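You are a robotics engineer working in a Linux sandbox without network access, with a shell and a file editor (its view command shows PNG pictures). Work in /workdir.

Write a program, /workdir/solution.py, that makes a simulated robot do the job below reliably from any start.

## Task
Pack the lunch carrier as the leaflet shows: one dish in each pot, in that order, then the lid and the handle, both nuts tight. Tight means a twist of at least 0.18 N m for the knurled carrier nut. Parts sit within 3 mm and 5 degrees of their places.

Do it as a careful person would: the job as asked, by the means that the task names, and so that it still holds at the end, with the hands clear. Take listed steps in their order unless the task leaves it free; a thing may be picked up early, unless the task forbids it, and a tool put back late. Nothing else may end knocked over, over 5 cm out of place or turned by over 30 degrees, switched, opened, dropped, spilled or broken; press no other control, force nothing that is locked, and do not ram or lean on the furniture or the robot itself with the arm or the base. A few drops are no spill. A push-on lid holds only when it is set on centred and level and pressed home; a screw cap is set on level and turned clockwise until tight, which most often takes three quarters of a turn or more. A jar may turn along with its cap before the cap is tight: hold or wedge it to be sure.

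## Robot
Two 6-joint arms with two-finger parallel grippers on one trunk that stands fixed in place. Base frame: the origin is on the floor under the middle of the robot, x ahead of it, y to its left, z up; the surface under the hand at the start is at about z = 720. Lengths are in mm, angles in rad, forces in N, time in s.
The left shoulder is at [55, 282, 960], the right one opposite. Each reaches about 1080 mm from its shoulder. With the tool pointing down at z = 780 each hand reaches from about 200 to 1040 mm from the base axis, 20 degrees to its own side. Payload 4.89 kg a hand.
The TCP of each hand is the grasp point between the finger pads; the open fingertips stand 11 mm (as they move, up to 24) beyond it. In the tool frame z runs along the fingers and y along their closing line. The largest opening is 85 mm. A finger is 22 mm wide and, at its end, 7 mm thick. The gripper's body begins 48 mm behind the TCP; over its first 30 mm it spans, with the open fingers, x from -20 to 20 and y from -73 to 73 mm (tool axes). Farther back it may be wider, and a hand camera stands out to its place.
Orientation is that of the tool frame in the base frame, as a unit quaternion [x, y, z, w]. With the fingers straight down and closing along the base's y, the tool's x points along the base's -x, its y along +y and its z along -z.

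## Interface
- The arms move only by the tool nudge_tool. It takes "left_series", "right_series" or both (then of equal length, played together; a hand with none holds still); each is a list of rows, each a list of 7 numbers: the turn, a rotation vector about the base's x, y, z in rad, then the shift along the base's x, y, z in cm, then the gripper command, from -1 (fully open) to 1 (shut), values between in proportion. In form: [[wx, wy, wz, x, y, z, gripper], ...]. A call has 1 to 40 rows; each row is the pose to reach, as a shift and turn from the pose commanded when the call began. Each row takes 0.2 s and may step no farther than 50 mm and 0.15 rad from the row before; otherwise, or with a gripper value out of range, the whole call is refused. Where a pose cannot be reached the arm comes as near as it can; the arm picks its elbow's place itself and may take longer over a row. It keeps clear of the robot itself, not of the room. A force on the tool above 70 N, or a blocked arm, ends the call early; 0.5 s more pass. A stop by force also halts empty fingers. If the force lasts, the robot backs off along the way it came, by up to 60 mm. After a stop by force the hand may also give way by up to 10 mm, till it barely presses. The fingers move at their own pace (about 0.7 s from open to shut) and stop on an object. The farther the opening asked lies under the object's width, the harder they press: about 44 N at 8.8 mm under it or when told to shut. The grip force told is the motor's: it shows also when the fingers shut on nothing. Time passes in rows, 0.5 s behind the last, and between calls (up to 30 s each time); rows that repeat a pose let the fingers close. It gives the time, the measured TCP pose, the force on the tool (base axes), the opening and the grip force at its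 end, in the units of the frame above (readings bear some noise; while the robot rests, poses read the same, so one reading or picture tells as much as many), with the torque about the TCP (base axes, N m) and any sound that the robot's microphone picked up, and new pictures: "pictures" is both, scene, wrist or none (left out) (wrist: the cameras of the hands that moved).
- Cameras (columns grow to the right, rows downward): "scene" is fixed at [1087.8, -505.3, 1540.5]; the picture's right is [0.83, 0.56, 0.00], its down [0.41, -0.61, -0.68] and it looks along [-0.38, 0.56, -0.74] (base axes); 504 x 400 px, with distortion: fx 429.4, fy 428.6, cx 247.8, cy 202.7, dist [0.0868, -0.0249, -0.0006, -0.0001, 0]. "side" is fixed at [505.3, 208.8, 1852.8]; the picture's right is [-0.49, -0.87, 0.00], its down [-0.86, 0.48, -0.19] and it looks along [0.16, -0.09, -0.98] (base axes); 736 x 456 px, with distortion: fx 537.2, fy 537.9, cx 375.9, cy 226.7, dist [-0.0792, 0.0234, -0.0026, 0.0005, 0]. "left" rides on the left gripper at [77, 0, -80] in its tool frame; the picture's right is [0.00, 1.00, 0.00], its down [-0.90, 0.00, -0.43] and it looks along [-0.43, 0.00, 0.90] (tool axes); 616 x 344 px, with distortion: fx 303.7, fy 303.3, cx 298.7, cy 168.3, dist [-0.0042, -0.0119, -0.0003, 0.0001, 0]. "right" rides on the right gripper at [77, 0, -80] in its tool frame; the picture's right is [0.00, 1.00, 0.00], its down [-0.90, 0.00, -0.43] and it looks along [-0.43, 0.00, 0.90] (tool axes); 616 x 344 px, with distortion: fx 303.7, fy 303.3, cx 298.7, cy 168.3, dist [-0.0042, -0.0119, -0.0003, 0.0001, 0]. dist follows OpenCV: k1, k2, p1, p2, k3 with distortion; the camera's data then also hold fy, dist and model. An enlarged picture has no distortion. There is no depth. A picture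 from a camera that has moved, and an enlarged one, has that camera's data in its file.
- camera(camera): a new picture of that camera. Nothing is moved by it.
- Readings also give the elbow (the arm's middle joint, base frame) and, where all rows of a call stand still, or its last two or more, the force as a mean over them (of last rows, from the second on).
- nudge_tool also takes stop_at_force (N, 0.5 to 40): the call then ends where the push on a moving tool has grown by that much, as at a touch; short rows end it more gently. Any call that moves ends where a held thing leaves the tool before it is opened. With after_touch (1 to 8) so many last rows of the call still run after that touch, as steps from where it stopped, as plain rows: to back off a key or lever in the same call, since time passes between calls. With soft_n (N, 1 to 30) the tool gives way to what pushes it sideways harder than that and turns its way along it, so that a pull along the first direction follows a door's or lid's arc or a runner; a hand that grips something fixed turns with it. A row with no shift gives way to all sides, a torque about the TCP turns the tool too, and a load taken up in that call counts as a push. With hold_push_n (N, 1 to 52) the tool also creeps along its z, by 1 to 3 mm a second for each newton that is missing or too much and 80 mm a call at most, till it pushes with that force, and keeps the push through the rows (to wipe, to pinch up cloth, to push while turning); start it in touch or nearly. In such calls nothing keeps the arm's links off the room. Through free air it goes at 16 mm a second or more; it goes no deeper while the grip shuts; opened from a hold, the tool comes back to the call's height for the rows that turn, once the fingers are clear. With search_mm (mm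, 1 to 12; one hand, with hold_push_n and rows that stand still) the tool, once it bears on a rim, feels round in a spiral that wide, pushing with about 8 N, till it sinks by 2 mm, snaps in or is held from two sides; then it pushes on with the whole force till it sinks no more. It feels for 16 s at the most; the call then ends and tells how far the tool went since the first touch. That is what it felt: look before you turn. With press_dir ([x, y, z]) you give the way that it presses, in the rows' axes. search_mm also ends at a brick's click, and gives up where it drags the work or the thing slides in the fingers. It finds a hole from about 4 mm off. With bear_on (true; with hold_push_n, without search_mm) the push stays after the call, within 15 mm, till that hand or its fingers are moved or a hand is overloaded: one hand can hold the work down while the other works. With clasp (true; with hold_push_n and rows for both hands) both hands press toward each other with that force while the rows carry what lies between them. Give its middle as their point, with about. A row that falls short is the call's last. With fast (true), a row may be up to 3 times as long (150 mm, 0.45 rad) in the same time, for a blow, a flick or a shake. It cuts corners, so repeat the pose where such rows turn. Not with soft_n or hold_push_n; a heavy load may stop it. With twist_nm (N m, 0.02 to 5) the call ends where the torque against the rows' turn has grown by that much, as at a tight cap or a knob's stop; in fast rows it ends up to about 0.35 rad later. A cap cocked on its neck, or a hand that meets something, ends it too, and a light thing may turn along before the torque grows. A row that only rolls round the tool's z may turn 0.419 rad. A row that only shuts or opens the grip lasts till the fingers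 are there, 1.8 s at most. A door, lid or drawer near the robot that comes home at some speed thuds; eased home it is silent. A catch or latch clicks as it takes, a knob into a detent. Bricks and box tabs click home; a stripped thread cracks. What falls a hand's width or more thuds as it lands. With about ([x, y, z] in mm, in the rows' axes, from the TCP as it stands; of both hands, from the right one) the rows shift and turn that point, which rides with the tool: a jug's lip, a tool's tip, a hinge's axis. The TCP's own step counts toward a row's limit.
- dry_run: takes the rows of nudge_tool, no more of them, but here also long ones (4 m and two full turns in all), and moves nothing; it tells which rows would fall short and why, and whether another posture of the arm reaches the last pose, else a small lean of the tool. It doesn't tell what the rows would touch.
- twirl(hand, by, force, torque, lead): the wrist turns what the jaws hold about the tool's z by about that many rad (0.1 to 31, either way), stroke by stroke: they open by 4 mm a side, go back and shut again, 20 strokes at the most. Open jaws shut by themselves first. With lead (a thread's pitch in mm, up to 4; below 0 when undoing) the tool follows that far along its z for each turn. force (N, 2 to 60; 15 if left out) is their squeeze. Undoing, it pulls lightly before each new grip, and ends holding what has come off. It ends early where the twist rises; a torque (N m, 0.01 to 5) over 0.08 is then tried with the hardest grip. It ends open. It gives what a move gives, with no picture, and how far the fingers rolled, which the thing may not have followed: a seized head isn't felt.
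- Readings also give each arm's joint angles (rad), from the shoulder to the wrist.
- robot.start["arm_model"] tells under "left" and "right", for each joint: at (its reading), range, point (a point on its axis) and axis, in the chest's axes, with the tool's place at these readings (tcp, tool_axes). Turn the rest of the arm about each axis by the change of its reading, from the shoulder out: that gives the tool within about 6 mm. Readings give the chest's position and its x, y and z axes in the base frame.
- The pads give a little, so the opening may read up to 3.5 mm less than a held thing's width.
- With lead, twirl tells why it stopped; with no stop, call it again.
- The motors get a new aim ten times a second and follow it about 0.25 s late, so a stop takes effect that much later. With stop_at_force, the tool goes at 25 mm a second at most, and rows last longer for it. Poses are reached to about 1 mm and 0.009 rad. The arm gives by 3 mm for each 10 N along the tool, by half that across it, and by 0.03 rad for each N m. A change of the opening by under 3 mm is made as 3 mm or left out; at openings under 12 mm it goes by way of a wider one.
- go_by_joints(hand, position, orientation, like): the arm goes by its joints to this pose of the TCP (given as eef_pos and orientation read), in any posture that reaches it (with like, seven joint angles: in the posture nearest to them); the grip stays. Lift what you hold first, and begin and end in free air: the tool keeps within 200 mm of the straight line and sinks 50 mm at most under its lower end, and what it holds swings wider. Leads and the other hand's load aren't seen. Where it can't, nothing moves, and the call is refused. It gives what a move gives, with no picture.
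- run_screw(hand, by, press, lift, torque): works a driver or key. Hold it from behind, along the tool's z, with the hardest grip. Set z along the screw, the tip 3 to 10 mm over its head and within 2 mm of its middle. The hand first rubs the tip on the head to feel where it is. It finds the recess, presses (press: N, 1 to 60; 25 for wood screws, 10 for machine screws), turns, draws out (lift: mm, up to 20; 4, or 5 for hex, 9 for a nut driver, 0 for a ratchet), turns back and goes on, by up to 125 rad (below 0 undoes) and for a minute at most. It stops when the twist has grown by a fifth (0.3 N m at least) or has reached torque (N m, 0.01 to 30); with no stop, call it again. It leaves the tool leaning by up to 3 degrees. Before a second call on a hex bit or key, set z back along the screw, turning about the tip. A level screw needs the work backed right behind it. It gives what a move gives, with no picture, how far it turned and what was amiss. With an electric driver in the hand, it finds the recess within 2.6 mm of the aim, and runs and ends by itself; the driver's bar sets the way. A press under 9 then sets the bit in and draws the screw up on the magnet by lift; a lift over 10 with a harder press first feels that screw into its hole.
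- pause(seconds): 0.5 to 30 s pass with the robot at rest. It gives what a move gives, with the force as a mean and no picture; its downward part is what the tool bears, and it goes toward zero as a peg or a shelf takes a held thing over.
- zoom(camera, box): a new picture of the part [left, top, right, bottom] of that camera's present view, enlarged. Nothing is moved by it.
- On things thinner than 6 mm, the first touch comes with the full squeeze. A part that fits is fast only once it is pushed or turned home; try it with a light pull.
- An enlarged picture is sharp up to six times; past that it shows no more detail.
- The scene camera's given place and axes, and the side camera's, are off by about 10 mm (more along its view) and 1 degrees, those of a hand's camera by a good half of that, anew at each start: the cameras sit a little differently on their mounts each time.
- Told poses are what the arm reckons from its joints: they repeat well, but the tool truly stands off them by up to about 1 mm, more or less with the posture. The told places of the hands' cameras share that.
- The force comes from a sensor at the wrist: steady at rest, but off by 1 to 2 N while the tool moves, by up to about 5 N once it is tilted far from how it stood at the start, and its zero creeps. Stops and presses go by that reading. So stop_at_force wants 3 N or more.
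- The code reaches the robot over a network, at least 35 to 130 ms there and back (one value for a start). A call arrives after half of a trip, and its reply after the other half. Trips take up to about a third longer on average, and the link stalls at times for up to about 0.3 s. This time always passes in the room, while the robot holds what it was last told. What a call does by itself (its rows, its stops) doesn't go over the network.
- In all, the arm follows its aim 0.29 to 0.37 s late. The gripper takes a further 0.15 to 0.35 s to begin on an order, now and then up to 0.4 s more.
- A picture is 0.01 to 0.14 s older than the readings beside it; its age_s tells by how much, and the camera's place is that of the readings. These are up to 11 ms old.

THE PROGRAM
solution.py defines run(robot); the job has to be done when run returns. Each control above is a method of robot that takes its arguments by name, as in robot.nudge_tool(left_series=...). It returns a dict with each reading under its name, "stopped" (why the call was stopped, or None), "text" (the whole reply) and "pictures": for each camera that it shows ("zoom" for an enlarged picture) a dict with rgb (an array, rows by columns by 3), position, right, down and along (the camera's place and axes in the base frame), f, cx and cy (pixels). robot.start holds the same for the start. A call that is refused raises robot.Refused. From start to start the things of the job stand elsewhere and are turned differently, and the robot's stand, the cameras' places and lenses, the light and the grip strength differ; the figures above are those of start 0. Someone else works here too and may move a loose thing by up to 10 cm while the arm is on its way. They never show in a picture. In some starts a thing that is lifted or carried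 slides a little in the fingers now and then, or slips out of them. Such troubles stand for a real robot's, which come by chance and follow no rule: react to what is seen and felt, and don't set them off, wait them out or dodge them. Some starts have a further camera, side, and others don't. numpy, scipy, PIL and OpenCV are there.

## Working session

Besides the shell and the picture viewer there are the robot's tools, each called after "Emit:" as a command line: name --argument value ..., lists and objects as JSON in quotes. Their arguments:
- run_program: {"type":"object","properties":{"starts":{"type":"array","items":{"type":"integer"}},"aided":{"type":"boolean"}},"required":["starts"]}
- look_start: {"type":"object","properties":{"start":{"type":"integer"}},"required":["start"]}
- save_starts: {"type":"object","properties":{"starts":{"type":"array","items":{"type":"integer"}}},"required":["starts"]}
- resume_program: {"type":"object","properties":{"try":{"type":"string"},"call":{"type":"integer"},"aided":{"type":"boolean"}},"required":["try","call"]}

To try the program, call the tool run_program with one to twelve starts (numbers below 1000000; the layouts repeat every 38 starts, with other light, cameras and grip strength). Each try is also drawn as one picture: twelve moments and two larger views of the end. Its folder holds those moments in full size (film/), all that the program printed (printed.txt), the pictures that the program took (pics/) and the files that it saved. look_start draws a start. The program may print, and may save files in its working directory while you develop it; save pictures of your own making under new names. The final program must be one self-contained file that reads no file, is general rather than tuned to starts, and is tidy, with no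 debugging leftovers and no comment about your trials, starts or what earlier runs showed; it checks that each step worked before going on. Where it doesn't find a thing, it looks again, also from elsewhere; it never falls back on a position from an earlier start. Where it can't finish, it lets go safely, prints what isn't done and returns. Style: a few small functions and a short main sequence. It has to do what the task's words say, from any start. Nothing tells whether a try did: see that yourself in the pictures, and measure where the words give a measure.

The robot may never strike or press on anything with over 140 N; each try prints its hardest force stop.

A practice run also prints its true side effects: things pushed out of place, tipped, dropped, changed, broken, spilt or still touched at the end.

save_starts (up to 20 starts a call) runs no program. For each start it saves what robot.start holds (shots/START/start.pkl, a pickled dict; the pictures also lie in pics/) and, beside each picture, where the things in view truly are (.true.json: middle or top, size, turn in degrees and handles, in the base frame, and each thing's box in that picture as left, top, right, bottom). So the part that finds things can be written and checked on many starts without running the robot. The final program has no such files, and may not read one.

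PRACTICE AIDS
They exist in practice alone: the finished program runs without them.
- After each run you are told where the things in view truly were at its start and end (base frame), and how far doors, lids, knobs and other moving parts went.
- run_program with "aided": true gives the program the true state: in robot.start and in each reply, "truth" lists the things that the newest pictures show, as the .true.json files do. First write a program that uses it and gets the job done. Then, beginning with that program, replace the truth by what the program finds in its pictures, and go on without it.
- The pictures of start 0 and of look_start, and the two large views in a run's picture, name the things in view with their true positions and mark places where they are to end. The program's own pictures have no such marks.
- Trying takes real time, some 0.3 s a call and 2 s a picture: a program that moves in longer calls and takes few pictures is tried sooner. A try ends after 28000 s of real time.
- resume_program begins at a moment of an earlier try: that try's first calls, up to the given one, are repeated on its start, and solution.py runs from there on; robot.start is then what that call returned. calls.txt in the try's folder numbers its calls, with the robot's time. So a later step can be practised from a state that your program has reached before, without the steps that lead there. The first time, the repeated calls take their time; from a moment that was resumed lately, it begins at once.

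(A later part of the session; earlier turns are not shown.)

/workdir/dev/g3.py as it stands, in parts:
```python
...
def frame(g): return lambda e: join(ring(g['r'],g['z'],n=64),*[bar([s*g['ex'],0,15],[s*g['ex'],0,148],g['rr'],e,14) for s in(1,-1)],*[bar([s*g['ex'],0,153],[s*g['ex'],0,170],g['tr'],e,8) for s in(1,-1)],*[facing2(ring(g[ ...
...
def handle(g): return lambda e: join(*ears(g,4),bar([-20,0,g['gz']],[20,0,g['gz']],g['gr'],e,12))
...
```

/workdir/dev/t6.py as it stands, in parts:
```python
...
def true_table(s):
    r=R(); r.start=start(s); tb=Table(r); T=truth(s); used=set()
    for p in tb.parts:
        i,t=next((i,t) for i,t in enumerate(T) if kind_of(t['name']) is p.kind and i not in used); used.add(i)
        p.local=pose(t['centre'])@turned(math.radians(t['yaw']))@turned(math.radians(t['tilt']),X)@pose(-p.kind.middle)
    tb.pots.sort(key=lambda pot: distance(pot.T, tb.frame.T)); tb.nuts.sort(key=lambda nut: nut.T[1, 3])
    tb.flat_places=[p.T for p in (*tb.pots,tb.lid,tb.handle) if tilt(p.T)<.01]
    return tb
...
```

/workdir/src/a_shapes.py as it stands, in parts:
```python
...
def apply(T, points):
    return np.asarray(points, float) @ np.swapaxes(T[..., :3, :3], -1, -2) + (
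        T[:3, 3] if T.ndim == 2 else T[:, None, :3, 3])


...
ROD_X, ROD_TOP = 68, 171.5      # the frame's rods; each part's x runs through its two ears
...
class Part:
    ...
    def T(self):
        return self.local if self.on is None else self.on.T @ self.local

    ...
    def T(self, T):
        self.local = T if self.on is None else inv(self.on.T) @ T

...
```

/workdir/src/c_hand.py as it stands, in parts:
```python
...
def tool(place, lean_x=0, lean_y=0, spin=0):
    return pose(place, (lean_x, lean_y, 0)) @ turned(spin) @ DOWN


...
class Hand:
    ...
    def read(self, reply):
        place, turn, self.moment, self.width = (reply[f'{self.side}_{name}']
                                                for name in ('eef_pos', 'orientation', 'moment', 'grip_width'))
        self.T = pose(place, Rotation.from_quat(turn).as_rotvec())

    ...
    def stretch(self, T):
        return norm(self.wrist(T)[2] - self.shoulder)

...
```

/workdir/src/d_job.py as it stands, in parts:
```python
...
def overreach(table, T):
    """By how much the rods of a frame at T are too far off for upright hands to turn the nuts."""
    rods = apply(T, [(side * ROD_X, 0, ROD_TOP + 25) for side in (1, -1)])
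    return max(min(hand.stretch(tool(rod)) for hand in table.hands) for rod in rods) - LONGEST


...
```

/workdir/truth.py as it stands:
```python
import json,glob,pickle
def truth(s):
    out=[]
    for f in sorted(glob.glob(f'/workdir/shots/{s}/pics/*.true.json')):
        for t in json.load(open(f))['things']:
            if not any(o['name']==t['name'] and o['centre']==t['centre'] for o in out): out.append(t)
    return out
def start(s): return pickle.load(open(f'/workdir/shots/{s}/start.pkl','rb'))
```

```bash
cd /workdir && cat dev/wrap.py dev/build.py dev/lib.py dev/t6.py dev/sheet.py; ls runs shots | head -100
```

```text
# ================= development wrapper =================
import pickle as _pickle, time as _time, sys as _sys
np.set_printoptions(precision=2, suppress=True, linewidth=200)
_S = dict(clock=0, calls=0, pics=0, truth=[], log=[], table=None)
def _log(*a): print('[%4d %5.0f p%d]' % (_S['calls'], _S['clock'], _S['pics']), *a); _sys.stdout.flush()
class _Spy:
    def __init__(s, r): s._r = r; s.start = r.start; s.Refused = r.Refused
    def __getattr__(s, n):
        def call(**kw):
            r = getattr(s._r, n)(**kw); _S['calls'] += 1; _S['clock'] = r.get('clock', _S['clock']); _S['last'] = r
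            if r.get('pictures'): _S['pics'] += 1; _S['truth'] = r.get('truth', [])
            extra = [l for l in r['text'].split('\n') if l and not l.startswith(('left_', 'right_', 'chest', 'clock', 'left j', 'right j', 'stopped'))] if n == 'nudge_tool' else []
            if r.get('stopped') or extra:
                side = 'left' if 'left_series' in kw else 'right'
                _log('   stop', side, (r.get('stopped') or '')[:60], r[side + '_eef_pos'], r[side + '_wrist_force'], r[side + '_grip_width'], str(extra)[:150])
            return r
        return call
def _err(kind, T):
    c = apply(T, kind.middle); ts = [t for t in _S['truth'] if t['name'].endswith(kind.name)]
    s = '%s yaw %.1f tilt %.1f' % (T[:3, 3].round(1), math.degrees(math.atan2(T[1, 0], T[0, 0])), math.degrees(tilt(T)))
    if not ts: return s
    t = min(ts, key=lambda t: norm(c - t['centre']))
    return s + ' ERR %s yaw %.1f tilt %.1f' % ((c - t['centre']).round(1), (math.degrees(math.atan2(T[1, 0], T[0, 0])) - t['yaw'] + 90) % 180 - 90 if kind.eared else 0, math.degrees(tilt(T)) - t['tilt'])
_View = View.__init__
def _vi(s, picture, hand):
    _View(s, picture, hand); s.n = _S['calls']
    _S.setdefault('pix', {})[s.n] = dict(picture, rgb=cv2.imencode('.png', picture['rgb'])[1], side=hand.side, T=hand.T, width=hand.width)
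View.__init__ = _vi
def _keep(tag, kind, views, T0, T, score):
    _S['log'].append(dict(tag=tag, kind=kind.name, views=[(v.n, v.hand.mount, v.hidden_by) for v in views], T0=T0, T=T, score=score, truth=_S['truth']))
_recognise = recognise
def recognise(kind, views, guess):
    t0 = _time.process_time(); T, score = _recognise(kind, views, guess); _keep('rec', kind, views, guess, T, score)
    _log(' see', kind.name, views[0].hand.side, 'match %.2f' % score, _err(kind, T), '%.1fs' % (_time.process_time() - t0)); return T, score
_cal = Hand.calibrate
def _calibrate(s, kind, foot):
    ok = _cal(s, kind, foot); _log('calibrate', s.side, kind.name, foot, ok, s.mount[:3, 3], np.degrees(rotvec(s.mount))); return ok
Hand.calibrate = _calibrate
_plan = plan
def plan(table, part, goals, *a):
    t0 = _time.process_time(); c = _plan(table, part, goals, *a)
    _log('PLAN', part.kind.name, len(goals), c and (c[0].side, attitude(c[2] @ c[1]), attitude(c[3] @ c[1])), '%.1fs' % (_time.process_time() - t0)); return c
_match = match
def match(kind, views, T):
    q = _match(kind, views, T); who = _sys._getframe(1).f_code.co_name
    if who in ('check_load', 'pick', 'calibrate'):
        _keep(who, kind, views, T, T, q); _S.setdefault('q', []).append('%s %.2f' % (kind.name, q))
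        if who != 'check_load': _log('  ', who, kind.name, '%.2f' % q, _err(kind, T))
    return q
_check_load = check_load
def check_load(table, hand, part):
    a, b = part.T, table.frame.T; _S['q'] = []
    try: _check_load(table, hand, part)
    finally: _log('   load', _S['q'][-2:], 'w', hand.width, 'd', (inv(a) @ part.T)[:3, 3], np.degrees(rotvec(inv(a) @ part.T)), 'frame d', (table.frame.T - b)[:2, 3], '|', _err(part.kind, part.T).split('ERR')[-1], '|', _err(FRAME, table.frame.T).split('ERR')[-1])
_release = release
def release(hand, part, onto=None):
    _log('   release', part.kind.name, (inv(onto.T) @ part.T)[:3, 3] if onto else part.T[:3, 3], 'gf', _S['last'].get(hand.side + '_grip_force')); _release(hand, part, onto)
def _state(table):
    idx = {id(p): i for i, p in enumerate(table.parts)}
    return dict(parts=[(p.local, idx.get(id(p.on))) for p in table.parts], pots=[idx[id(p)] for p in table.pots], nuts=[idx[id(p)] for p in table.nuts],
                hands=[(h.mount, h.wood, h.opening) for h in table.hands], flat=table.flat_places)
_pack = pack
def pack(table, part, seat):
    if part.on is table.frame and _RESUME: return
    _S.setdefault('states', {})[_S['calls']] = _state(table); _log('PACK', part.kind.name); _pack(table, part, seat); _S['states'][_S['calls']] = _state(table)
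_stock = Table.take_stock
def _take_stock(table):
    _S['table'] = table
    if not _RESUME: return _stock(table)
    st = _pickle.loads(_RESUME)
    for p, (local, on) in zip(table.parts, st['parts']): p.local, p.on = (None if local is None else np.array(local)), None if on is None else table.parts[on]
    table.pots, table.nuts = [table.parts[i] for i in st['pots']], [table.parts[i] for i in st['nuts']]
    for h, (m, w, o) in zip(table.hands, st['hands']): h.mount, h.wood, h.opening = np.array(m), np.array(w), o
    table.flat_places = [np.array(T) for T in st['flat']]
Table.take_stock = _take_stock
_run = run
def run(robot):
    if _RESUME:
        for k, v in _pickle.loads(_START).items(): robot.start.setdefault(k, v)
        if 'left' not in (robot.start.get('pictures') or {}) or 'right' not in robot.start['pictures']:
            robot.start['pictures'] = {s: robot.camera(camera=s)['pictures'][s] for s in ('left', 'right')}
    try: _run(_Spy(robot))
    finally:
        _log('END'); _pickle.dump({k: _S.get(k) for k in ('log', 'pix', 'states')}, open('log.pkl', 'wb'))
"""build.py [dev [RUN CALL]] : concatenates src into solution.py"""
import sys,glob,pickle,numpy as np
s=''.join(open(f).read() for f in sorted(glob.glob('/workdir/src/*.py')))
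if len(sys.argv)>1:
    s+=open('/workdir/dev/wrap.py').read(); res=st=None
    def plain(x):
        if isinstance(x,np.ndarray): return x.tolist()
        if isinstance(x,dict): return {k:plain(v) for k,v in x.items()}
        if isinstance(x,(list,tuple)): return [plain(v) for v in x]
        return x
    if len(sys.argv)>3:
        res=pickle.dumps(plain(pickle.load(open(f'/workdir/runs/{sys.argv[2]}/log.pkl','rb'))['states'][int(sys.argv[3])]))
        s0=pickle.load(open('/workdir/shots/0/start.pkl','rb')); st=pickle.dumps({k:s0[k] for k in('arm_model','chest position')})
    s+=f'_RESUME={res!r}\n_START={st!r}\n'
    if len(sys.argv)>4: s+=open(sys.argv[4]).read()
open('/workdir/solution.py','w').write(s); compile(s,'solution.py','exec'); print(len(s.split('\n')),'lines')
import sys,glob,pickle,time,os
os.environ.setdefault('OMP_NUM_THREADS','1'); os.environ.setdefault('OPENBLAS_NUM_THREADS','1')
sys.path.insert(0,'/workdir')
for f in sorted(glob.glob('/workdir/src/*.py')): exec(compile(open(f).read(),f,'exec'))
from truth import truth
np.set_printoptions(precision=2,suppress=True,linewidth=200)
class FakeHand:
    def __init__(s): s.mount=np.eye(4); s.wood=np.zeros(3)
def kind_of(name):
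    for k in [FRAME,POT,LID,HANDLE,NUT]+DISHES:
        if name.endswith(k.name): return k
def tpose(t): return pose([*t['centre'][:2],t['centre'][2]-t['size'][2]/2],Z*math.radians(t['yaw']))
def load6(run):
    hands={'left':FakeHand(),'right':FakeHand()}; out=[]
    for e in pickle.load(open(run+'/log.pkl','rb')):
        pic=dict(e['pic']); pic['rgb']=cv2.imdecode(pic['rgb'],1)
        if e['tag']=='pair':
            k=norm(np.array(e['t']['centre'])-pic['position'])/pic['f']/float(os.environ.get('MMPX',0.42))
            if k<1:
                pic['rgb']=cv2.resize(pic['rgb'],None,fx=k,fy=k,interpolation=cv2.INTER_AREA); pic['f']*=k; pic['cx']=(pic['cx']+.5)*k-.5; pic['cy']=(pic['cy']+.5)*k-.5
        h=hands[e['side']]; h.T=np.eye(4); h.T[:3,:3]=e['R']; h.T[:3,3]=e['p']; h.width=e['w']
        v=View(pic,h); v.rgb=pic['rgb']; v.tag,v.t,v.side=e['tag'],e['t'],e['side']; out.append(v)
    return out
def draw(kind,T,v,scale=1,im=None):
    if im is None: im=cv2.resize(v.rgb,None,fx=scale,fy=scale,interpolation=cv2.INTER_CUBIC)
    for p in trace(kind,T,v)[1]: cv2.circle(im,tuple(np.round(((p+.5)*scale-.5)*16).astype(int)),12,(255,0,255),-1,cv2.LINE_AA,4)
    return im
def tile(ims,out,cols=3):
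    h=max(i.shape[0] for i in ims); w=max(i.shape[1] for i in ims)
    W=np.zeros((h*((len(ims)+cols-1)//cols),w*cols,3),np.uint8)
    for k,i in enumerate(ims): W[h*(k//cols):h*(k//cols)+i.shape[0],w*(k%cols):w*(k%cols)+i.shape[1]]=i
    if os.path.exists(out): os.remove(out)
    cv2.imwrite(out,W[...,::-1])
exec(open('/workdir/dev/lib.py').read())
from truth import start
class R: pass
def true_table(s):
    r=R(); r.start=start(s); tb=Table(r); T=truth(s); used=set()
    for p in tb.parts:
        i,t=next((i,t) for i,t in enumerate(T) if kind_of(t['name']) is p.kind and i not in used); used.add(i)
        p.local=pose(t['centre'])@turned(math.radians(t['yaw']))@turned(math.radians(t['tilt']),X)@pose(-p.kind.middle)
    tb.pots.sort(key=lambda pot: distance(pot.T, tb.frame.T)); tb.nuts.sort(key=lambda nut: nut.T[1, 3])
    tb.flat_places=[p.T for p in (*tb.pots,tb.lid,tb.handle) if tilt(p.T)<.01]
    return tb
if __name__=='__main__':
  for s in map(int,sys.argv[1:]):
    tb=true_table(s); out=[]; t0=time.time()
    for part,seat in packing_list(tb):
        c=plan(tb,part,[tb.frame.T@seat],hover_height(part.kind,seat),0)
        out.append(part.kind.name[:3]+':'+('%s%.1f/%.1f'%(c[0].side[0],norm(attitude(c[2]@c[1])[:2]),norm(attitude(c[3]@c[1])[:2])) if c else 'NONE'))
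        part.T=tb.frame.T@seat
    print(s,*out,'%.0fs'%(time.time()-t0),flush=True)
import sys,glob
from PIL import Image, ImageDraw
def sheet(fs,out='/tmp/a.png',cols=3,w=616):
    ims=[]
    for f in fs:
        i=Image.open(f).convert('RGB')
        if i.size[0]!=w: i=i.resize((w,round(i.size[1]*w/i.size[0])),Image.LANCZOS)
        ImageDraw.Draw(i).text((3,3),f.split('/')[-1],fill='red'); ims.append(i)
    H=sum(max(i.size[1] for i in ims[k:k+cols]) for k in range(0,len(ims),cols))
    W=Image.new('RGB',(w*cols,H)); y=0
    for k in range(0,len(ims),cols):
        for j,i in enumerate(ims[k:k+cols]): W.paste(i,(w*j,y))
        y+=max(i.size[1] for i in ims[k:k+cols])
    W.save(out)
if __name__=='__main__':
    sheet(sys.argv[4:],sys.argv[1],int(sys.argv[2]),int(sys.argv[3]))
runs:
003_start0
004_start0
005_start0
006_start0
006_start10
006_start17
006_start18
006_start21
006_start31
006_start32
006_start35
007_start0
008_start0
009_start0
010_start0
012_start0
012_start17
012_start2
012_start35

shots:
0
1
10
11
12
13
14
15
16
17
18
19
2
20
21
22
23
24
25
26
27
28
29
3
30
31
32
33
34
35
36
37
38
4
5
57
6
7
76
8
9
95
```

```bash
cd /workdir && cat truth.py && cat dev/ex8.py && sed -n 1,200p runs/012_start17/printed.txt | cut -c1-220 | sed -n 40,140p
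```

```text
import json,glob,pickle
def truth(s):
    out=[]
    for f in sorted(glob.glob(f'/workdir/shots/{s}/pics/*.true.json')):
        for t in json.load(open(f))['things']:
            if not any(o['name']==t['name'] and o['centre']==t['centre'] for o in out): out.append(t)
    return out
def start(s): return pickle.load(open(f'/workdir/shots/{s}/start.pkl','rb'))
def run(robot):
    L, A = Arm(robot,'left'), Arm(robot,'right'); A.grip=G(25)
    fy=math.radians(-88); F=np.array([749.5,69,0.]); e=np.array([math.cos(fy),math.sin(fy),0])
    def sh(tag):
        r=A.last; print(tag,'t',r['clock'],A.p,'yaw %.1f'%math.degrees(math.atan2(-A.R[1,0],-A.R[0,0])),'F',A.F,'M',A.M,'w',A.width,A.gf,(r['stopped'] or '')[:70],[l for l in r['text'].split('\n') if not l.startswith(('left_','right_','chest','clock','right joints','stopped'))])
    def watch(): tr(robot.zoom(camera='left',box=Z(299,168,2)),'nut','frame','handle','lid')
    h=0.6
    def strokes(n):
        for k in range(0,n,4):
            rows=[]; z=0
            for j in range(min(4,n-k)):
                rows+=[[0,0,0,0,0,z,G(34)]]+[[0,0,0.4*i,0,0,z,G(34)] for i in(1,2,3)]+[[0,0,1.2,0,0,z,G(25)]]
                z-=0.0191
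                rows+=[[0,0,0.4*i,0,0,z,G(25)] for i in(2,1,0,0)]
            A.read(robot.nudge_tool(right_series=rows)); A.cp[2]+=z*10; sh('strokes')
    def curve(rod,z,n,limit,step=0.15):
        for k in range(n):
            A.move(grip=G(34),hold=0); A.move([*rod[:2],z],rz(fy+h)@DOWN,turn=0.4,hold=0); A.read(robot.pause(seconds=1)); m0=A.M[2]
            A.move(grip=1,hold=1); out=[]
            for a in np.arange(step,1.21,step):
                A.move([*rod[:2],z],rz(fy+h-a)@DOWN,turn=0.08,hold=4); out.append(round(A.M[2],2))
                if A.M[2]>limit: break
            print('curve zero',m0,out,A.last['clock']); watch()
            if out[-1]>limit: return
    def visit(rod,z):
        A.move(grip=G(36),hold=0); A.move([*A.cp[:2],975],rz(fy)@DOWN); A.move([*rod[:2],975]); A.move([*rod[:2],z],stop_at_force=4); sh('visit')
    r1,r2=F+68*e,F-68*e
    A.move(grip=G(34),hold=0); A.move(R=rz(fy-h)@DOWN,turn=0.4)
    strokes(24); watch()
    for k in range(6): A.read(robot.pause(seconds=0.5 if k<3 else 2)); sh('noise')
    A.move(grip=G(36),hold=0); A.move([*A.cp[:2],975],rz(fy)@DOWN)
    L.move([450,340,1050],DOWN)
    c=[833,-150.5]
    A.move([*c,975],rz(fy)@DOWN,grip=G(45)); A.move([*c,790]); A.move([*c,737+tip(27)],stop_at_force=4); A.move(grip=G(25),hold=5); sh('nut')
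    A.move([*c,985]); A.move([*r2[:2],985]); A.move([*r2[:2],945],pictures='wrist'); tr(A.last,'nut','frame'); sh('hover')
    A.move([*r2[:2],917],stop_at_force=4,step=1,pictures='wrist'); sh('down'); tr(A.last,'nut','frame')
    def watch(): tr(robot.camera(camera='scene'),'nut','frame','handle','lid')
    A.move(grip=G(34),hold=0); A.move([*r2[:2],919.5],rz(fy-h)@DOWN,turn=0.4)
    strokes(24); watch()
    curve(r2,914,12,0.13)
    visit(r1,914); curve(r1,914,12,0.24)
    visit(r2,914); curve(r2,914,4,0.24,0.06)
    visit(r1,914); curve(r1,914,1,0.5,0.06)
    A.move(grip=G(36),hold=0); A.move([*A.cp[:2],1000],pictures='both')
[ 203   312 p72]  see frame left match 0.85 [874.9  20.9 729.3] yaw -63.9 tilt 0.0 ERR [ 0.9 -0.1 -1. ] yaw 0.1 tilt 0.0 0.4s
[ 207   316 p74]  see pot left match 0.86 [875.8  21.9 735. ] yaw 116.5 tilt 0.0 ERR [ 0.8 -0.1 -1. ] yaw 0.5 tilt 0.0 1.0s
[ 207   316 p74] PACK corn cake
[ 207   316 p74] PLAN frame 1 ('left', array([ 0.04, -0.09,  0.46]), array([-0.01, -0.1 , -0.13])) 0.1s
[ 211   324 p76]  see frame left match 0.85 [874.6  20.8 729.3] yaw -63.8 tilt 0.0 ERR [ 0.6 -0.2 -0.9] yaw 0.2 tilt 0.0 0.1s
[ 215   329 p77]    pick frame 0.79 [875.   20.7 729.3] yaw -63.5 tilt 0.0 ERR [ 1.  -0.3 -1. ] yaw 0.5 tilt 0.0
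[ 222   340 p77]    release frame [863.3   19.33 731.28] gf 40.4
[ 226   347 p77] PLAN corn cake 1 ('left', array([-0.04, -0.3 , -0.  ]), array([-0.01,  0.  ,  0.39])) 1.6s
[ 230   352 p79]  see frame left match 0.42 [897.2  28.5 696. ] yaw -75.1 tilt 0.0 ERR [ 10.2   5.5 -34.3] yaw 2.9 tilt 0.0 0.6s
[ 234   356 p81]  see frame left match 0.55 [879.4  17.1 733.9] yaw -67.2 tilt 0.0 ERR [-7.6 -5.9  3.7] yaw 10.8 tilt 0.0 0.6s
[ 250   379 p88]  see frame left match 0.63 [888.1  23.3 753.6] yaw -78.8 tilt 0.0 ERR [ 1.1  0.3 23.4] yaw -0.8 tilt 0.0 0.6s
Trying again: the frame was not where it had been.
[ 254   382 p90]  see frame left match 0.71 [887.9  23.2 744.5] yaw -78.6 tilt 0.0 ERR [ 0.9  0.2 14.2] yaw -0.6 tilt 0.0 0.7s
[ 259   390 p92]  see corn cake right match 0.97 [ 651.  -270.2  727.7] yaw -9.7 tilt 19.7 ERR [ 1.6  0.  -0.9] yaw 0.0 tilt -1.3 0.0s
[ 259   390 p92] PLAN frame 1 ('left', array([ 0.02, -0.1 ,  0.2 ]), array([-0.02, -0.1 , -0.19])) 0.1s
[ 264   401 p94]  see frame left match 0.86 [887.8  22.6 729.9] yaw -78.1 tilt 0.0 ERR [ 0.8 -0.4 -0.3] yaw -0.1 tilt 0.0 0.4s
Trying again: the frame has shifted.
[ 268   405 p96]  see frame left match 0.92 [887.6  22.9 730.2] yaw -78.1 tilt 0.0 ERR [ 0.6 -0.1 -0.1] yaw -0.1 tilt 0.0 0.1s
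[ 273   412 p98]  see corn cake right match 0.97 [ 650.8 -270.   727.8] yaw -8.0 tilt 19.4 ERR [ 1.5  0.4 -0.7] yaw 0.0 tilt -1.6 0.0s
[ 273   412 p98] PLAN frame 1 ('left', array([ 0.04, -0.2 ,  0.21]), array([-0.04, -0.2 , -0.19])) 0.1s
[ 278   423 p100]  see frame left match 0.92 [888.1  22.6 730.3] yaw -78.1 tilt 0.0 ERR [ 1.1 -0.4  0. ] yaw -0.1 tilt 0.0 0.1s
[ 282   428 p101]    pick frame 0.89 [888.1  22.7 730.5] yaw -78.1 tilt 0.0 ERR [ 1.1 -0.3  0.2] yaw -0.1 tilt 0.0
[ 289   439 p101]    release frame [869.05  22.09 732.14] gf 40.1
[ 293   445 p101] PLAN corn cake 1 ('left', array([-0.01, -0.24, -0.26]), array([-0.09, -0.03,  1.91])) 1.7s
[ 297   451 p103]  see frame left match 0.79 [890.3  23.4 729.6] yaw -82.7 tilt 0.0 ERR [ 0.3  0.4 -0.6] yaw 0.3 tilt 0.0 0.7s
[ 301   456 p105]  see corn cake left match 0.94 [ 650.8 -269.8  726.6] yaw -21.8 tilt 21.5 ERR [ 1.1  0.7 -2.1] yaw 0.0 tilt 0.5 0.0s
[ 305   461 p106]    pick corn cake 0.95 [ 650.9 -269.8  726.7] yaw -16.1 tilt 22.6 ERR [ 1.1  0.6 -2. ] yaw 0.0 tilt 1.6
[ 313   477 p107]    load ['corn cake 0.71', 'frame 0.88'] w 49.6 d [-5.71 -0.39 -3.15] [ 0. -0.  0.] frame d [-0.79 -0.13] |  [-1.3  1.7 -6.5] yaw 0.0 tilt -4.6 |  [-0.5  0.3 -0.6] yaw 0.3 tilt 0.0
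[ 317   484 p107]    release corn cake [ 0.71  0.44 12.44] gf 2.6
[ 325   497 p109]  see frame left match 0.93 [889.9  23.6 729.6] yaw -82.7 tilt 0.0 ERR [-0.1  0.6 -0.6] yaw 0.3 tilt 0.0 0.1s
[ 329   501 p111]  see corn cake left match 0.93 [892.2  20.6 740.5] yaw 131.3 tilt 0.0 ERR [ 0.2 -0.4 -1.5] yaw 0.0 tilt 0.0 0.0s
[ 329   501 p111] PACK pot
[ 329   501 p111] PLAN frame 1 ('left', array([ 0.01, -0.1 ,  0.13]), array([-0.01, -0.1 , -0.07])) 0.1s
[ 333   508 p113]  see frame left match 0.88 [890.1  23.8 729.4] yaw -82.7 tilt 0.0 ERR [ 0.1  0.8 -0.9] yaw 0.3 tilt 0.0 0.1s
[ 337   512 p114]    pick frame 0.76 [890.   23.7 729.8] yaw -82.8 tilt 0.0 ERR [-0.   0.7 -0.5] yaw 0.2 tilt 0.0
[ 344   523 p114]    release frame [859.57  22.6  731.85] gf 39.7
[ 348   530 p114] PLAN pot 1 ('left', array([ 0.  ,  0.  , -0.14]), array([-0.  ,  0.  , -1.64])) 0.3s
[ 352   534 p116]  see frame left match 0.54 [866.1  24.8 742.6] yaw -80.5 tilt 0.0 ERR [-7.9 -0.2 12.4] yaw 1.5 tilt 0.0 0.7s
[ 356   538 p118]  see frame left match 0.84 [874.9  25.4 729.3] yaw -82.0 tilt 0.0 ERR [ 0.9  0.4 -0.9] yaw 0.0 tilt 0.0 0.6s
[ 360   542 p120]  see pot left match 0.94 [725.6 231.9 728.8] yaw 171.8 tilt 0.0 ERR [ 0.6 -0.1 -1.2] yaw -0.2 tilt 0.0 0.1s
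[ 364   548 p121]    pick pot 0.94 [725.8 231.8 728.6] yaw 171.8 tilt 0.0 ERR [ 0.8 -0.2 -1.4] yaw -0.2 tilt 0.0
[ 372   561 p122]    load ['pot 0.92', 'frame 0.87'] w 4.8 d [-0.29 -1.07 -0.81] [-0.19  0.2  -0.35] frame d [-0.31 -0.23] |  [ 0.9 -0.8 -0.4] yaw 0.8 tilt 0.2 |  [ 0.6  0.2 -0.9] yaw 0.0 tilt 0.0
[ 377   574 p122]    stop left stopped in row 6 (left hand): the force on the tool changed  [822.2, 18.1, 815.3] [-0.2, 0.1, 0.4] 4.8 []
[ 377   574 p122]    release pot [ 0.02  0.26 40.66] gf 37.9
[ 385   586 p124]  see frame left match 0.92 [874.8  25.3 729.9] yaw -81.6 tilt 0.0 ERR [ 0.8  0.3 -0.4] yaw 0.4 tilt 0.0 0.1s
[ 389   589 p126]  see pot left match 0.87 [874.1  26.5 769.3] yaw 97.6 tilt 0.0 ERR [ 0.1  0.5 -0.7] yaw 0.6 tilt 0.0 0.1s
[ 389   589 p126] PACK pork patty
[ 389   589 p126] PLAN frame 1 ('left', array([ 0.01, -0.1 ,  0.15]), array([-0.02, -0.1 , -0.25])) 0.1s
[ 393   595 p128]  see frame left match 0.93 [874.7  25.4 729.8] yaw -81.5 tilt 0.0 ERR [ 0.7  0.4 -0.5] yaw 0.5 tilt 0.0 0.1s
[ 397   600 p129]    pick frame 0.93 [874.8  25.4 729.9] yaw -81.5 tilt 0.0 ERR [ 0.8  0.4 -0.3] yaw 0.5 tilt 0.0
[ 404   611 p129]    release frame [864.7   26.13 732.  ] gf 40.1
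[ 408   618 p129] PLAN pork patty 1 ('right', array([-0. , -0.2,  0. ]), array([ 0.11, -0.17,  0.55])) 0.6s
[ 413   628 p131]  see frame right match 0.88 [883.4  24.8 731.1] yaw -88.8 tilt 0.0 ERR [ 0.4 -0.2  0.8] yaw 0.2 tilt 0.0 0.7s
[ 417   633 p133]  see pork patty right match 0.93 [ 818.6 -390.7  731.6] yaw 1.2 tilt 0.0 ERR [ 0.6 -0.7 -2.4] yaw 0.0 tilt 0.0 0.0s
[ 421   639 p134]    pick pork patty 0.77 [ 818.8 -390.8  731.6] yaw 0.3 tilt 0.0 ERR [ 0.8 -0.8 -2.4] yaw 0.0 tilt 0.0
[ 429   653 p135]    load ['pork patty 0.95', 'frame 0.89'] w 50.8 d [ 3.95  0.89 -2.56] [-0. -0.  0.] frame d [-0.37 -0.21] |  [ 2.7  3.2 -5.2] yaw 0.0 tilt 0.1 |  [ 0.  -0.4  0.8] yaw 0.2 tilt 0.0
[ 433   660 p135]    release pork patty [-0.42  0.18 45.23] gf 3.8
[ 441   671 p137]  see frame right match 0.92 [883.4  24.8 730.8] yaw -88.8 tilt 0.0 ERR [ 0.4 -0.2  0.5] yaw 0.2 tilt 0.0 0.1s
[ 445   675 p139]  see pork patty right match 0.88 [881.   21.7 773.9] yaw 55.1 tilt 0.0 ERR [ 1.  -0.3 -2.1] yaw 0.0 tilt 0.0 0.0s
[ 445   675 p139] PACK pot
[ 445   675 p139] PLAN frame 1 ('left', array([ 0.  , -0.1 ,  0.02]), array([-0.02, -0.1 , -0.17])) 0.1s
[ 450   687 p141]  see frame left match 0.91 [883.1  25.1 729.3] yaw -88.9 tilt 0.0 ERR [ 0.1  0.1 -1. ] yaw 0.1 tilt 0.0 0.1s
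[ 454   692 p142]    pick frame 0.91 [883.2  25.  729.4] yaw -88.7 tilt 0.0 ERR [ 0.2 -0.  -0.9] yaw 0.3 tilt 0.0
[ 461   702 p142]    release frame [862.64  25.02 731.5 ] gf 40.2
[ 465   709 p142] PLAN pot 1 ('left', array([-0.  ,  0.  ,  0.22]), array([-0.  ,  0.  , -1.74])) 0.2s
[ 469   713 p144]  see frame left match 0.75 [882.7  25.8 729.9] yaw -83.4 tilt 0.0 ERR [ 3.7  0.8 -0.4] yaw 3.6 tilt 0.0 0.7s
[ 473   718 p146]  see pot left match 0.96 [727.4 392.9 729.5] yaw -167.5 tilt 0.0 ERR [ 0.4 -0.1 -0.5] yaw 0.5 tilt 0.0 0.1s
[ 477   724 p147]    pick pot 0.91 [727.7 393.  729.2] yaw -167.5 tilt 0.0 ERR [ 0.7  0.  -0.8] yaw 0.5 tilt 0.0
[ 485   738 p148]    load ['pot 0.89', 'frame 0.79'] w 4.8 d [ 0.37 -0.24 -0.25] [ 0.5  -0.65  0.15] frame d [ 0.51 -1.22] |  [ 0.7 -0.2 -1.5] yaw 0.8 tilt 0.8 |  [ 4.2 -0.4 -0.4] yaw 3.6 tilt 0.0
[ 488   743 p148]    stop left stopped in row 9 (left hand): the force on the tool changed  [830.9, 19.3, 916.6] [-0.1, -0.4, -0.2] 4.8 []
[ 491   746 p149]    load ['pot 0.91', 'frame 0.74'] w 4.8 d [-0.28 -0.16  0.27] [-0.04  0.84 -0.08] frame d [ 0.28 -0.33] |  [ 0.5 -0.1 -1.6] yaw 0.6 tilt -1.3 |  [ 4.5 -0.7 -0.4] yaw 3.6 tilt 0.0
[ 494   751 p149]    stop left stopped in row 8 (left hand): the force on the tool changed  [830.5, 17.7, 917.7] [-0.5, 0.2, -0.1] 4.8 []
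[ 497   754 p150]    load ['pot 0.91', 'frame 0.78'] w 4.8 d [-0.19 -0.02  0.18] [-0.1   0.09  0.08] frame d [-0.26  0.29] |  [ 0.7 -0.3 -0.9] yaw 0.5 tilt -0.7 |  [ 4.2 -0.5 -0.4] yaw 3.6 tilt 0.0
[ 500   759 p150]    stop left stopped in row 8 (left hand): the force on the tool changed  [831.9, 18.6, 917.7] [-0.8, -0.5, 0.1] 4.8 []
[ 503   762 p151]    load ['pot 0.91', 'frame 0.77'] w 4.8 d [-0.05  0.33 -0.13] [ 0.03  0.2  -0.13] frame d [ 0.19 -0.12] |  [ 0.3 -1.2 -0.8] yaw 0.6 tilt -0.8 |  [ 4.4 -0.6 -0.4] yaw 3.6 tilt 0.0
[ 506   767 p151]    stop left stopped in row 8 (left hand): the force on the tool changed  [830.0, 18.2, 917.5] [-0.6, 0.2, -0.1] 4.8 []
[ 509   770 p152]    load ['pot 0.91', 'frame 0.79'] w 4.8 d [ 0.08 -0.15  0.05] [-0.07  0.26  0.02] frame d [-0.05  0.18] |  [ 0.9 -0.2 -1.2] yaw 0.7 tilt -0.8 |  [ 4.4 -0.4 -0.4] yaw 3.6 tilt 0.0
[ 512   775 p152]    stop left stopped in row 9 (left hand): the force on the tool changed  [830.9, 17.1, 916.8] [-1.2, 0.1, -0.2] 4.8 []
[ 515   778 p153]    load ['pot 0.91', 'frame 0.80'] w 4.8 d [-0.18 -0.02  0.06] [0.02 0.27 0.01] frame d [-0.21 -0.02] |  [ 0.2 -0.3 -1.4] yaw 0.7 tilt -0.9 |  [ 4.2 -0.4 -0.4] yaw 3.6 tilt 0.0
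[ 518   784 p153]    stop left stopped in row 9 (left hand): the force on the tool changed  [831.0, 19.4, 917.4] [-0.7, 0.0, -1.3] 4.8 []
Trying again: the pot does not go home.
[ 523   794 p153]    stop left stopped in row 8 (left hand): the force on the tool changed  [739.1, 341.1, 791.8] [-0.2, -0.2, 0.8] 0.0 []
[ 523   794 p153]    release pot [727.81 393.   748.1 ] gf 30.6
[ 531   805 p155]  see frame left match 0.70 [879.3  25.1 730. ] yaw -86.5 tilt 0.0 ERR [ 0.3  0.1 -0.3] yaw 0.5 tilt 0.0 0.7s
[ 535   810 p157]  see pot left match 0.95 [727.5 391.7 729.3] yaw -167.3 tilt 0.0 ERR [ 0.5  0.7 -0.7] yaw -0.3 tilt 0.0 0.3s
[ 535   810 p157] PLAN frame 1 ('left', array([ 0.01, -0.1 ,  0.06]), array([-0.01, -0.1 , -0.13])) 0.1s
[ 539   818 p159]  see frame left match 0.95 [879.2  25.3 729.8] yaw -86.5 tilt 0.0 ERR [ 0.2  0.3 -0.5] yaw 0.5 tilt 0.0 0.1s
[ 543   824 p160]    pick frame 0.93 [879.1  25.1 730.3] yaw -86.5 tilt 0.0 ERR [0.1 0.1 0.1] yaw 0.5 tilt 0.0
[ 550   834 p160]    release frame [869.91  26.27 732.37] gf 40.7
[ 554   842 p160] PLAN pot 1 ('left', array([-0.  ,  0.  ,  0.22]), array([ 0. , -0. , -1.7])) 0.2s
[ 558   845 p162]  see frame left match 0.89 [881.   26.4 729.8] yaw -88.3 tilt 0.0 ERR [ 1.   0.4 -0.4] yaw 0.7 tilt 0.0 0.4s
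[ 562   850 p164]  see pot left match 0.95 [727.7 391.6 728.8] yaw -167.3 tilt 0.0 ERR [ 0.7  0.6 -1.2] yaw -0.3 tilt 0.0 0.1s
[ 566   856 p165]    pick pot 0.92 [727.9 391.7 728.7] yaw -167.3 tilt 0.0 ERR [ 0.9  0.7 -1.3] yaw -0.3 tilt 0.0
[ 574   870 p166]    load ['pot 0.94', 'frame 0.85'] w 4.8 d [-0.79 -0.75  1.03] [-0.06  0.04 -0.46] frame d [-0.78 -0.54] |  [ 0.4 -1.  -0.4] yaw 0.3 tilt 0.4 |  [ 0.3 -0.2 -0.4] yaw 0.7 tilt 0.0
[ 579   881 p166]    release pot [-0.44  0.11 74.  ] gf 38.3
[ 587   892 p168]  see frame left match 0.91 [880.4  26.6 728.4] yaw -88.4 tilt 0.0 ERR [ 0.4  0.6 -1.8] yaw 0.6 tilt 0.0 0.1s
[ 591   896 p170]  see pot left match 0.85 [880.1  27.3 802.9] yaw 91.2 tilt 0.0 ERR [ 0.1  0.3 -1.1] yaw 0.2 tilt 0.0 0.1s
[ 591   896 p170] PACK sauce tub
[ 591   896 p170] PLAN frame 1 ('left', array([ 0.  , -0.1 ,  0.03]), array([-0.02, -0.1 , -0.17])) 0.1s
[ 595   902 p172]  see frame left match 0.93 [880.8  26.5 729.6] yaw -88.1 tilt 0.0 ERR [ 0.8  0.5 -0.7] yaw 0.9 tilt 0.0 0.1s
[ 599   907 p173]    pick frame 0.90 [880.9  26.4 729.9] yaw -88.0 tilt 0.0 ERR [ 0.9  0.4 -0.3] yaw 1.0 tilt 0.0
```

View /workdir/start0/pics/000_scene.png

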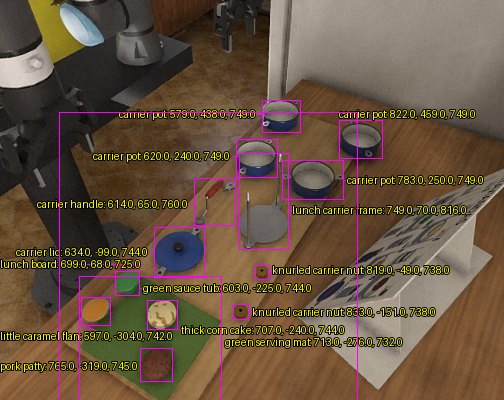

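```bash
cd /workdir && cat > dev/t7.py <<'EOF'
exec(open('/workdir/dev/t6.py').read().split("if __name__")[0])
for s in range(38):
    tb=true_table(s); T=tb.frame.T
    rods = apply(T, [(side * ROD_X, 0, ROD_TOP + 25) for side in (1, -1)])
    print(s,T[:2,3].round(),'yaw %.0f'%math.degrees(math.atan2(T[1,0],T[0,0])),'over %.0f'%overreach(tb,T),[[round(h.stretch(tool(r))) for h in tb.hands] for r in rods],'handle',tb.handle.T[:2,3].round())
EOF
python dev/t7.py; sed -n 1,40p runs/012_start17/printed.txt | cut -c1-200 | tail -22; ls runs/012_start17
```

```text
0 [749.  70.] yaw -88 over -83 [[727, 730], [664, 802]] handle [614.  65.]
1 [790.  -1.] yaw -89 over -80 [[797, 730], [729, 794]] handle [655.  -4.]
2 [855.  -7.] yaw -90 over -20 [[853, 785], [790, 846]] handle [720.  -7.]
3 [796. 131.] yaw -91 over -74 [[736, 797], [690, 878]] handle [661. 133.]
4 [812. -23.] yaw -92 over -49 [[824, 738], [761, 803]] handle [677. -19.]
5 [755.  -7.] yaw -90 over -108 [[771, 696], [702, 764]] handle [584.  -3.]
6 [855.  -7.] yaw -90 over -20 [[853, 784], [790, 846]] handle [720.  -7.]
7 [810.  45.] yaw -92 over -45 [[787, 765], [732, 838]] handle [675.  51.]
8 [755. 143.] yaw -90 over -114 [[696, 771], [648, 855]] handle [620. 143.]
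9 [759.  23.] yaw -88 over -95 [[760, 715], [691, 782]] handle [624.  20.]
10 [755.  -7.] yaw -90 over -108 [[771, 696], [702, 764]] handle [620.  -7.]
11 [810.  30.] yaw -89 over -49 [[797, 761], [734, 827]] handle [675.  29.]
12 [794. -33.] yaw -90 over -63 [[817, 720], [747, 781]] handle [659. -33.]
13 [790. -76.] yaw -90 over -53 [[839, 701], [765, 757]] handle [649. -41.]
14 [842.  -2.] yaw -89 over -34 [[841, 776], [775, 836]] handle [682.   4.]
15 [850.  32.] yaw -92 over -16 [[827, 794], [773, 864]] handle [715.  38.]
16 [806. 151.] yaw -88 over -70 [[740, 819], [691, 896]] handle [671. 146.]
17 [839.  30.] yaw -2 over 40 [[850, 874], [729, 761]] handle [732.  24.]
18 [755.  43.] yaw -90 over -91 [[744, 719], [682, 792]] handle [620.  43.]
19 [903. -16.] yaw -89 over 25 [[899, 825], [835, 881]] handle [768. -19.]
20 [758.  47.] yaw -91 over -87 [[744, 723], [684, 798]] handle [623.  50.]
21 [798. -55.] yaw -91 over -48 [[832, 714], [762, 775]] handle [663. -54.]
22 [791.  63.] yaw -90 over -51 [[764, 759], [706, 832]] handle [656.  62.]
23 [801. -51.] yaw -91 over -47 [[832, 718], [763, 779]] handle [637. -60.]
24 [827.  24.] yaw -98 over -46 [[805, 764], [761, 846]] handle [720.  -7.]
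25 [856.  61.] yaw -90 over 4 [[821, 814], [766, 883]] handle [721.  61.]
26 [762.  26.] yaw -89 over -92 [[760, 718], [693, 787]] handle [627.  23.]
27 [853.  44.] yaw -92 over -8 [[824, 802], [771, 873]] handle [699.  54.]
28 [846.  -5.] yaw -90 over -29 [[844, 777], [781, 839]] handle [711.  -6.]
29 [755.  -7.] yaw -90 over -108 [[772, 696], [702, 763]] handle [620.  -7.]
30 [860.  -9.] yaw -93 over -12 [[855, 785], [798, 852]] handle [725.  -2.]
31 [753.  41.] yaw -92 over -96 [[742, 714], [682, 791]] handle [618.  46.]
32 [807.   0.] yaw -89 over -64 [[811, 746], [744, 809]] handle [689.  30.]
33 [805.  93.] yaw -90 over -48 [[762, 786], [709, 861]] handle [670.  93.]
34 [813. 102.] yaw -88 over -43 [[767, 799], [711, 871]] handle [678.  98.]
35 [840.  45.] yaw -89 over -16 [[815, 794], [756, 860]] handle [685.  29.]
36 [800. 118.] yaw -89 over -63 [[747, 795], [695, 871]] handle [665. 114.]
37 [800.  22.] yaw -91 over -63 [[791, 747], [731, 817]] handle [665.  24.]
[  99   150 p43] PLAN frame 1 ('left', array([-0.  ,  0.  , -0.04]), array([ 0.  , -0.  , -1.41])) 0.1s
[ 103   157 p45]  see frame left match 0.92 [839.6  30.3 728.6] yaw -2.3 tilt 0.0 ERR [ 0.6  0.3 -1.6] yaw -0.3 tilt 0.0 0.0s
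[ 107   162 p46]    pick frame 0.90 [839.6  30.2 728.7] yaw -2.4 tilt 0.0 ERR [ 0.6  0.2 -1.6] yaw -0.4 tilt 0.0
[ 114   175 p46]    release frame [838.23  30.67 731.04] gf 39.7
[ 118   181 p46] PLAN pot 1 ('left', array([ 0.  ,  0.  , -1.63]), array([ 0.  ,  0.  , -1.42])) 0.3s
[ 122   187 p48]  see frame left match 0.54 [875.2  52.3 727.3] yaw -46.2 tilt 3.2 ERR [-4.3 -1.1 -3. ] yaw 0.8 tilt 3.2 0.6s
[ 126   191 p50]  see frame left match 0.38 [866.7  50.8 738.1] yaw -43.1 tilt 0.0 ERR [-8.3 -1.2  7.8] yaw 3.9 tilt 0.0 0.7s
[ 142   213 p57]  see frame left match 0.86 [875.   52.3 728.7] yaw -47.2 tilt 0.0 ERR [-0.   0.3 -1.6] yaw -0.2 tilt 0.0 0.3s
Trying again: the frame was not where it had been.
[ 146   217 p59]  see frame left match 0.90 [875.   52.4 728.7] yaw -47.3 tilt 0.0 ERR [-0.   0.4 -1.6] yaw -0.3 tilt 0.0 0.0s
[ 150   221 p61]  see pot left match 0.85 [900.4 188.6 728.7] yaw 86.6 tilt 0.0 ERR [ 0.4 -0.4 -1.3] yaw 0.6 tilt 0.0 5.3s
[ 150   221 p61] PLAN frame 1 ('left', array([-0.  ,  0.  ,  0.75]), array([-0.  ,  0.  ,  0.16])) 0.1s
[ 154   233 p63]  see frame left match 0.90 [874.7  52.4 729.2] yaw -47.2 tilt 0.0 ERR [-0.3  0.4 -1.1] yaw -0.2 tilt 0.0 0.0s
[ 158   238 p64]    pick frame 0.86 [874.8  52.3 729.3] yaw -47.1 tilt 0.0 ERR [-0.2  0.3 -1. ] yaw -0.1 tilt 0.0
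[ 165   250 p64]    release frame [853.8   11.24 732.1 ] gf 40.6
[ 169   256 p64] PLAN pot 1 ('left', array([-0.1 ,  0.01,  1.51]), array([-0.11, -0.02,  1.73])) 0.3s
[ 173   260 p66]  see frame left match 0.79 [874.7  20.7 729.2] yaw -63.6 tilt 0.0 ERR [ 0.7 -0.3 -1.1] yaw 0.4 tilt 0.0 0.6s
[ 177   265 p68]  see pot left match 0.92 [900.5 188.8 729.3] yaw 86.6 tilt 0.0 ERR [ 0.5 -0.2 -0.7] yaw 0.6 tilt 0.0 0.1s
[ 181   272 p69]    pick pot 0.86 [900.3 188.8 729.4] yaw 86.5 tilt 0.0 ERR [ 0.3 -0.2 -0.6] yaw 0.5 tilt 0.0
[ 189   285 p70]    load ['pot 0.93', 'frame 0.90'] w 4.8 d [ 1.06  0.31 -0.49] [0.45 0.42 1.63] frame d [0.19 0.15] |  [-0.2 -0.2 -0.5] yaw 0.0 tilt 0.7 |  [ 0.8 -0.1 -1.1] yaw 0.4 tilt 0.0
[ 195   299 p70]    release pot [-0.59  0.09  6.11] gf 37.9
[ 203   312 p72]  see frame left match 0.85 [874.9  20.9 729.3] yaw -63.9 tilt 0.0 ERR [ 0.9 -0.1 -1. ] yaw 0.1 tilt 0.0 0.4s
calls.txt
film
film.png
log.pkl
pics
printed.txt
solution.py
```

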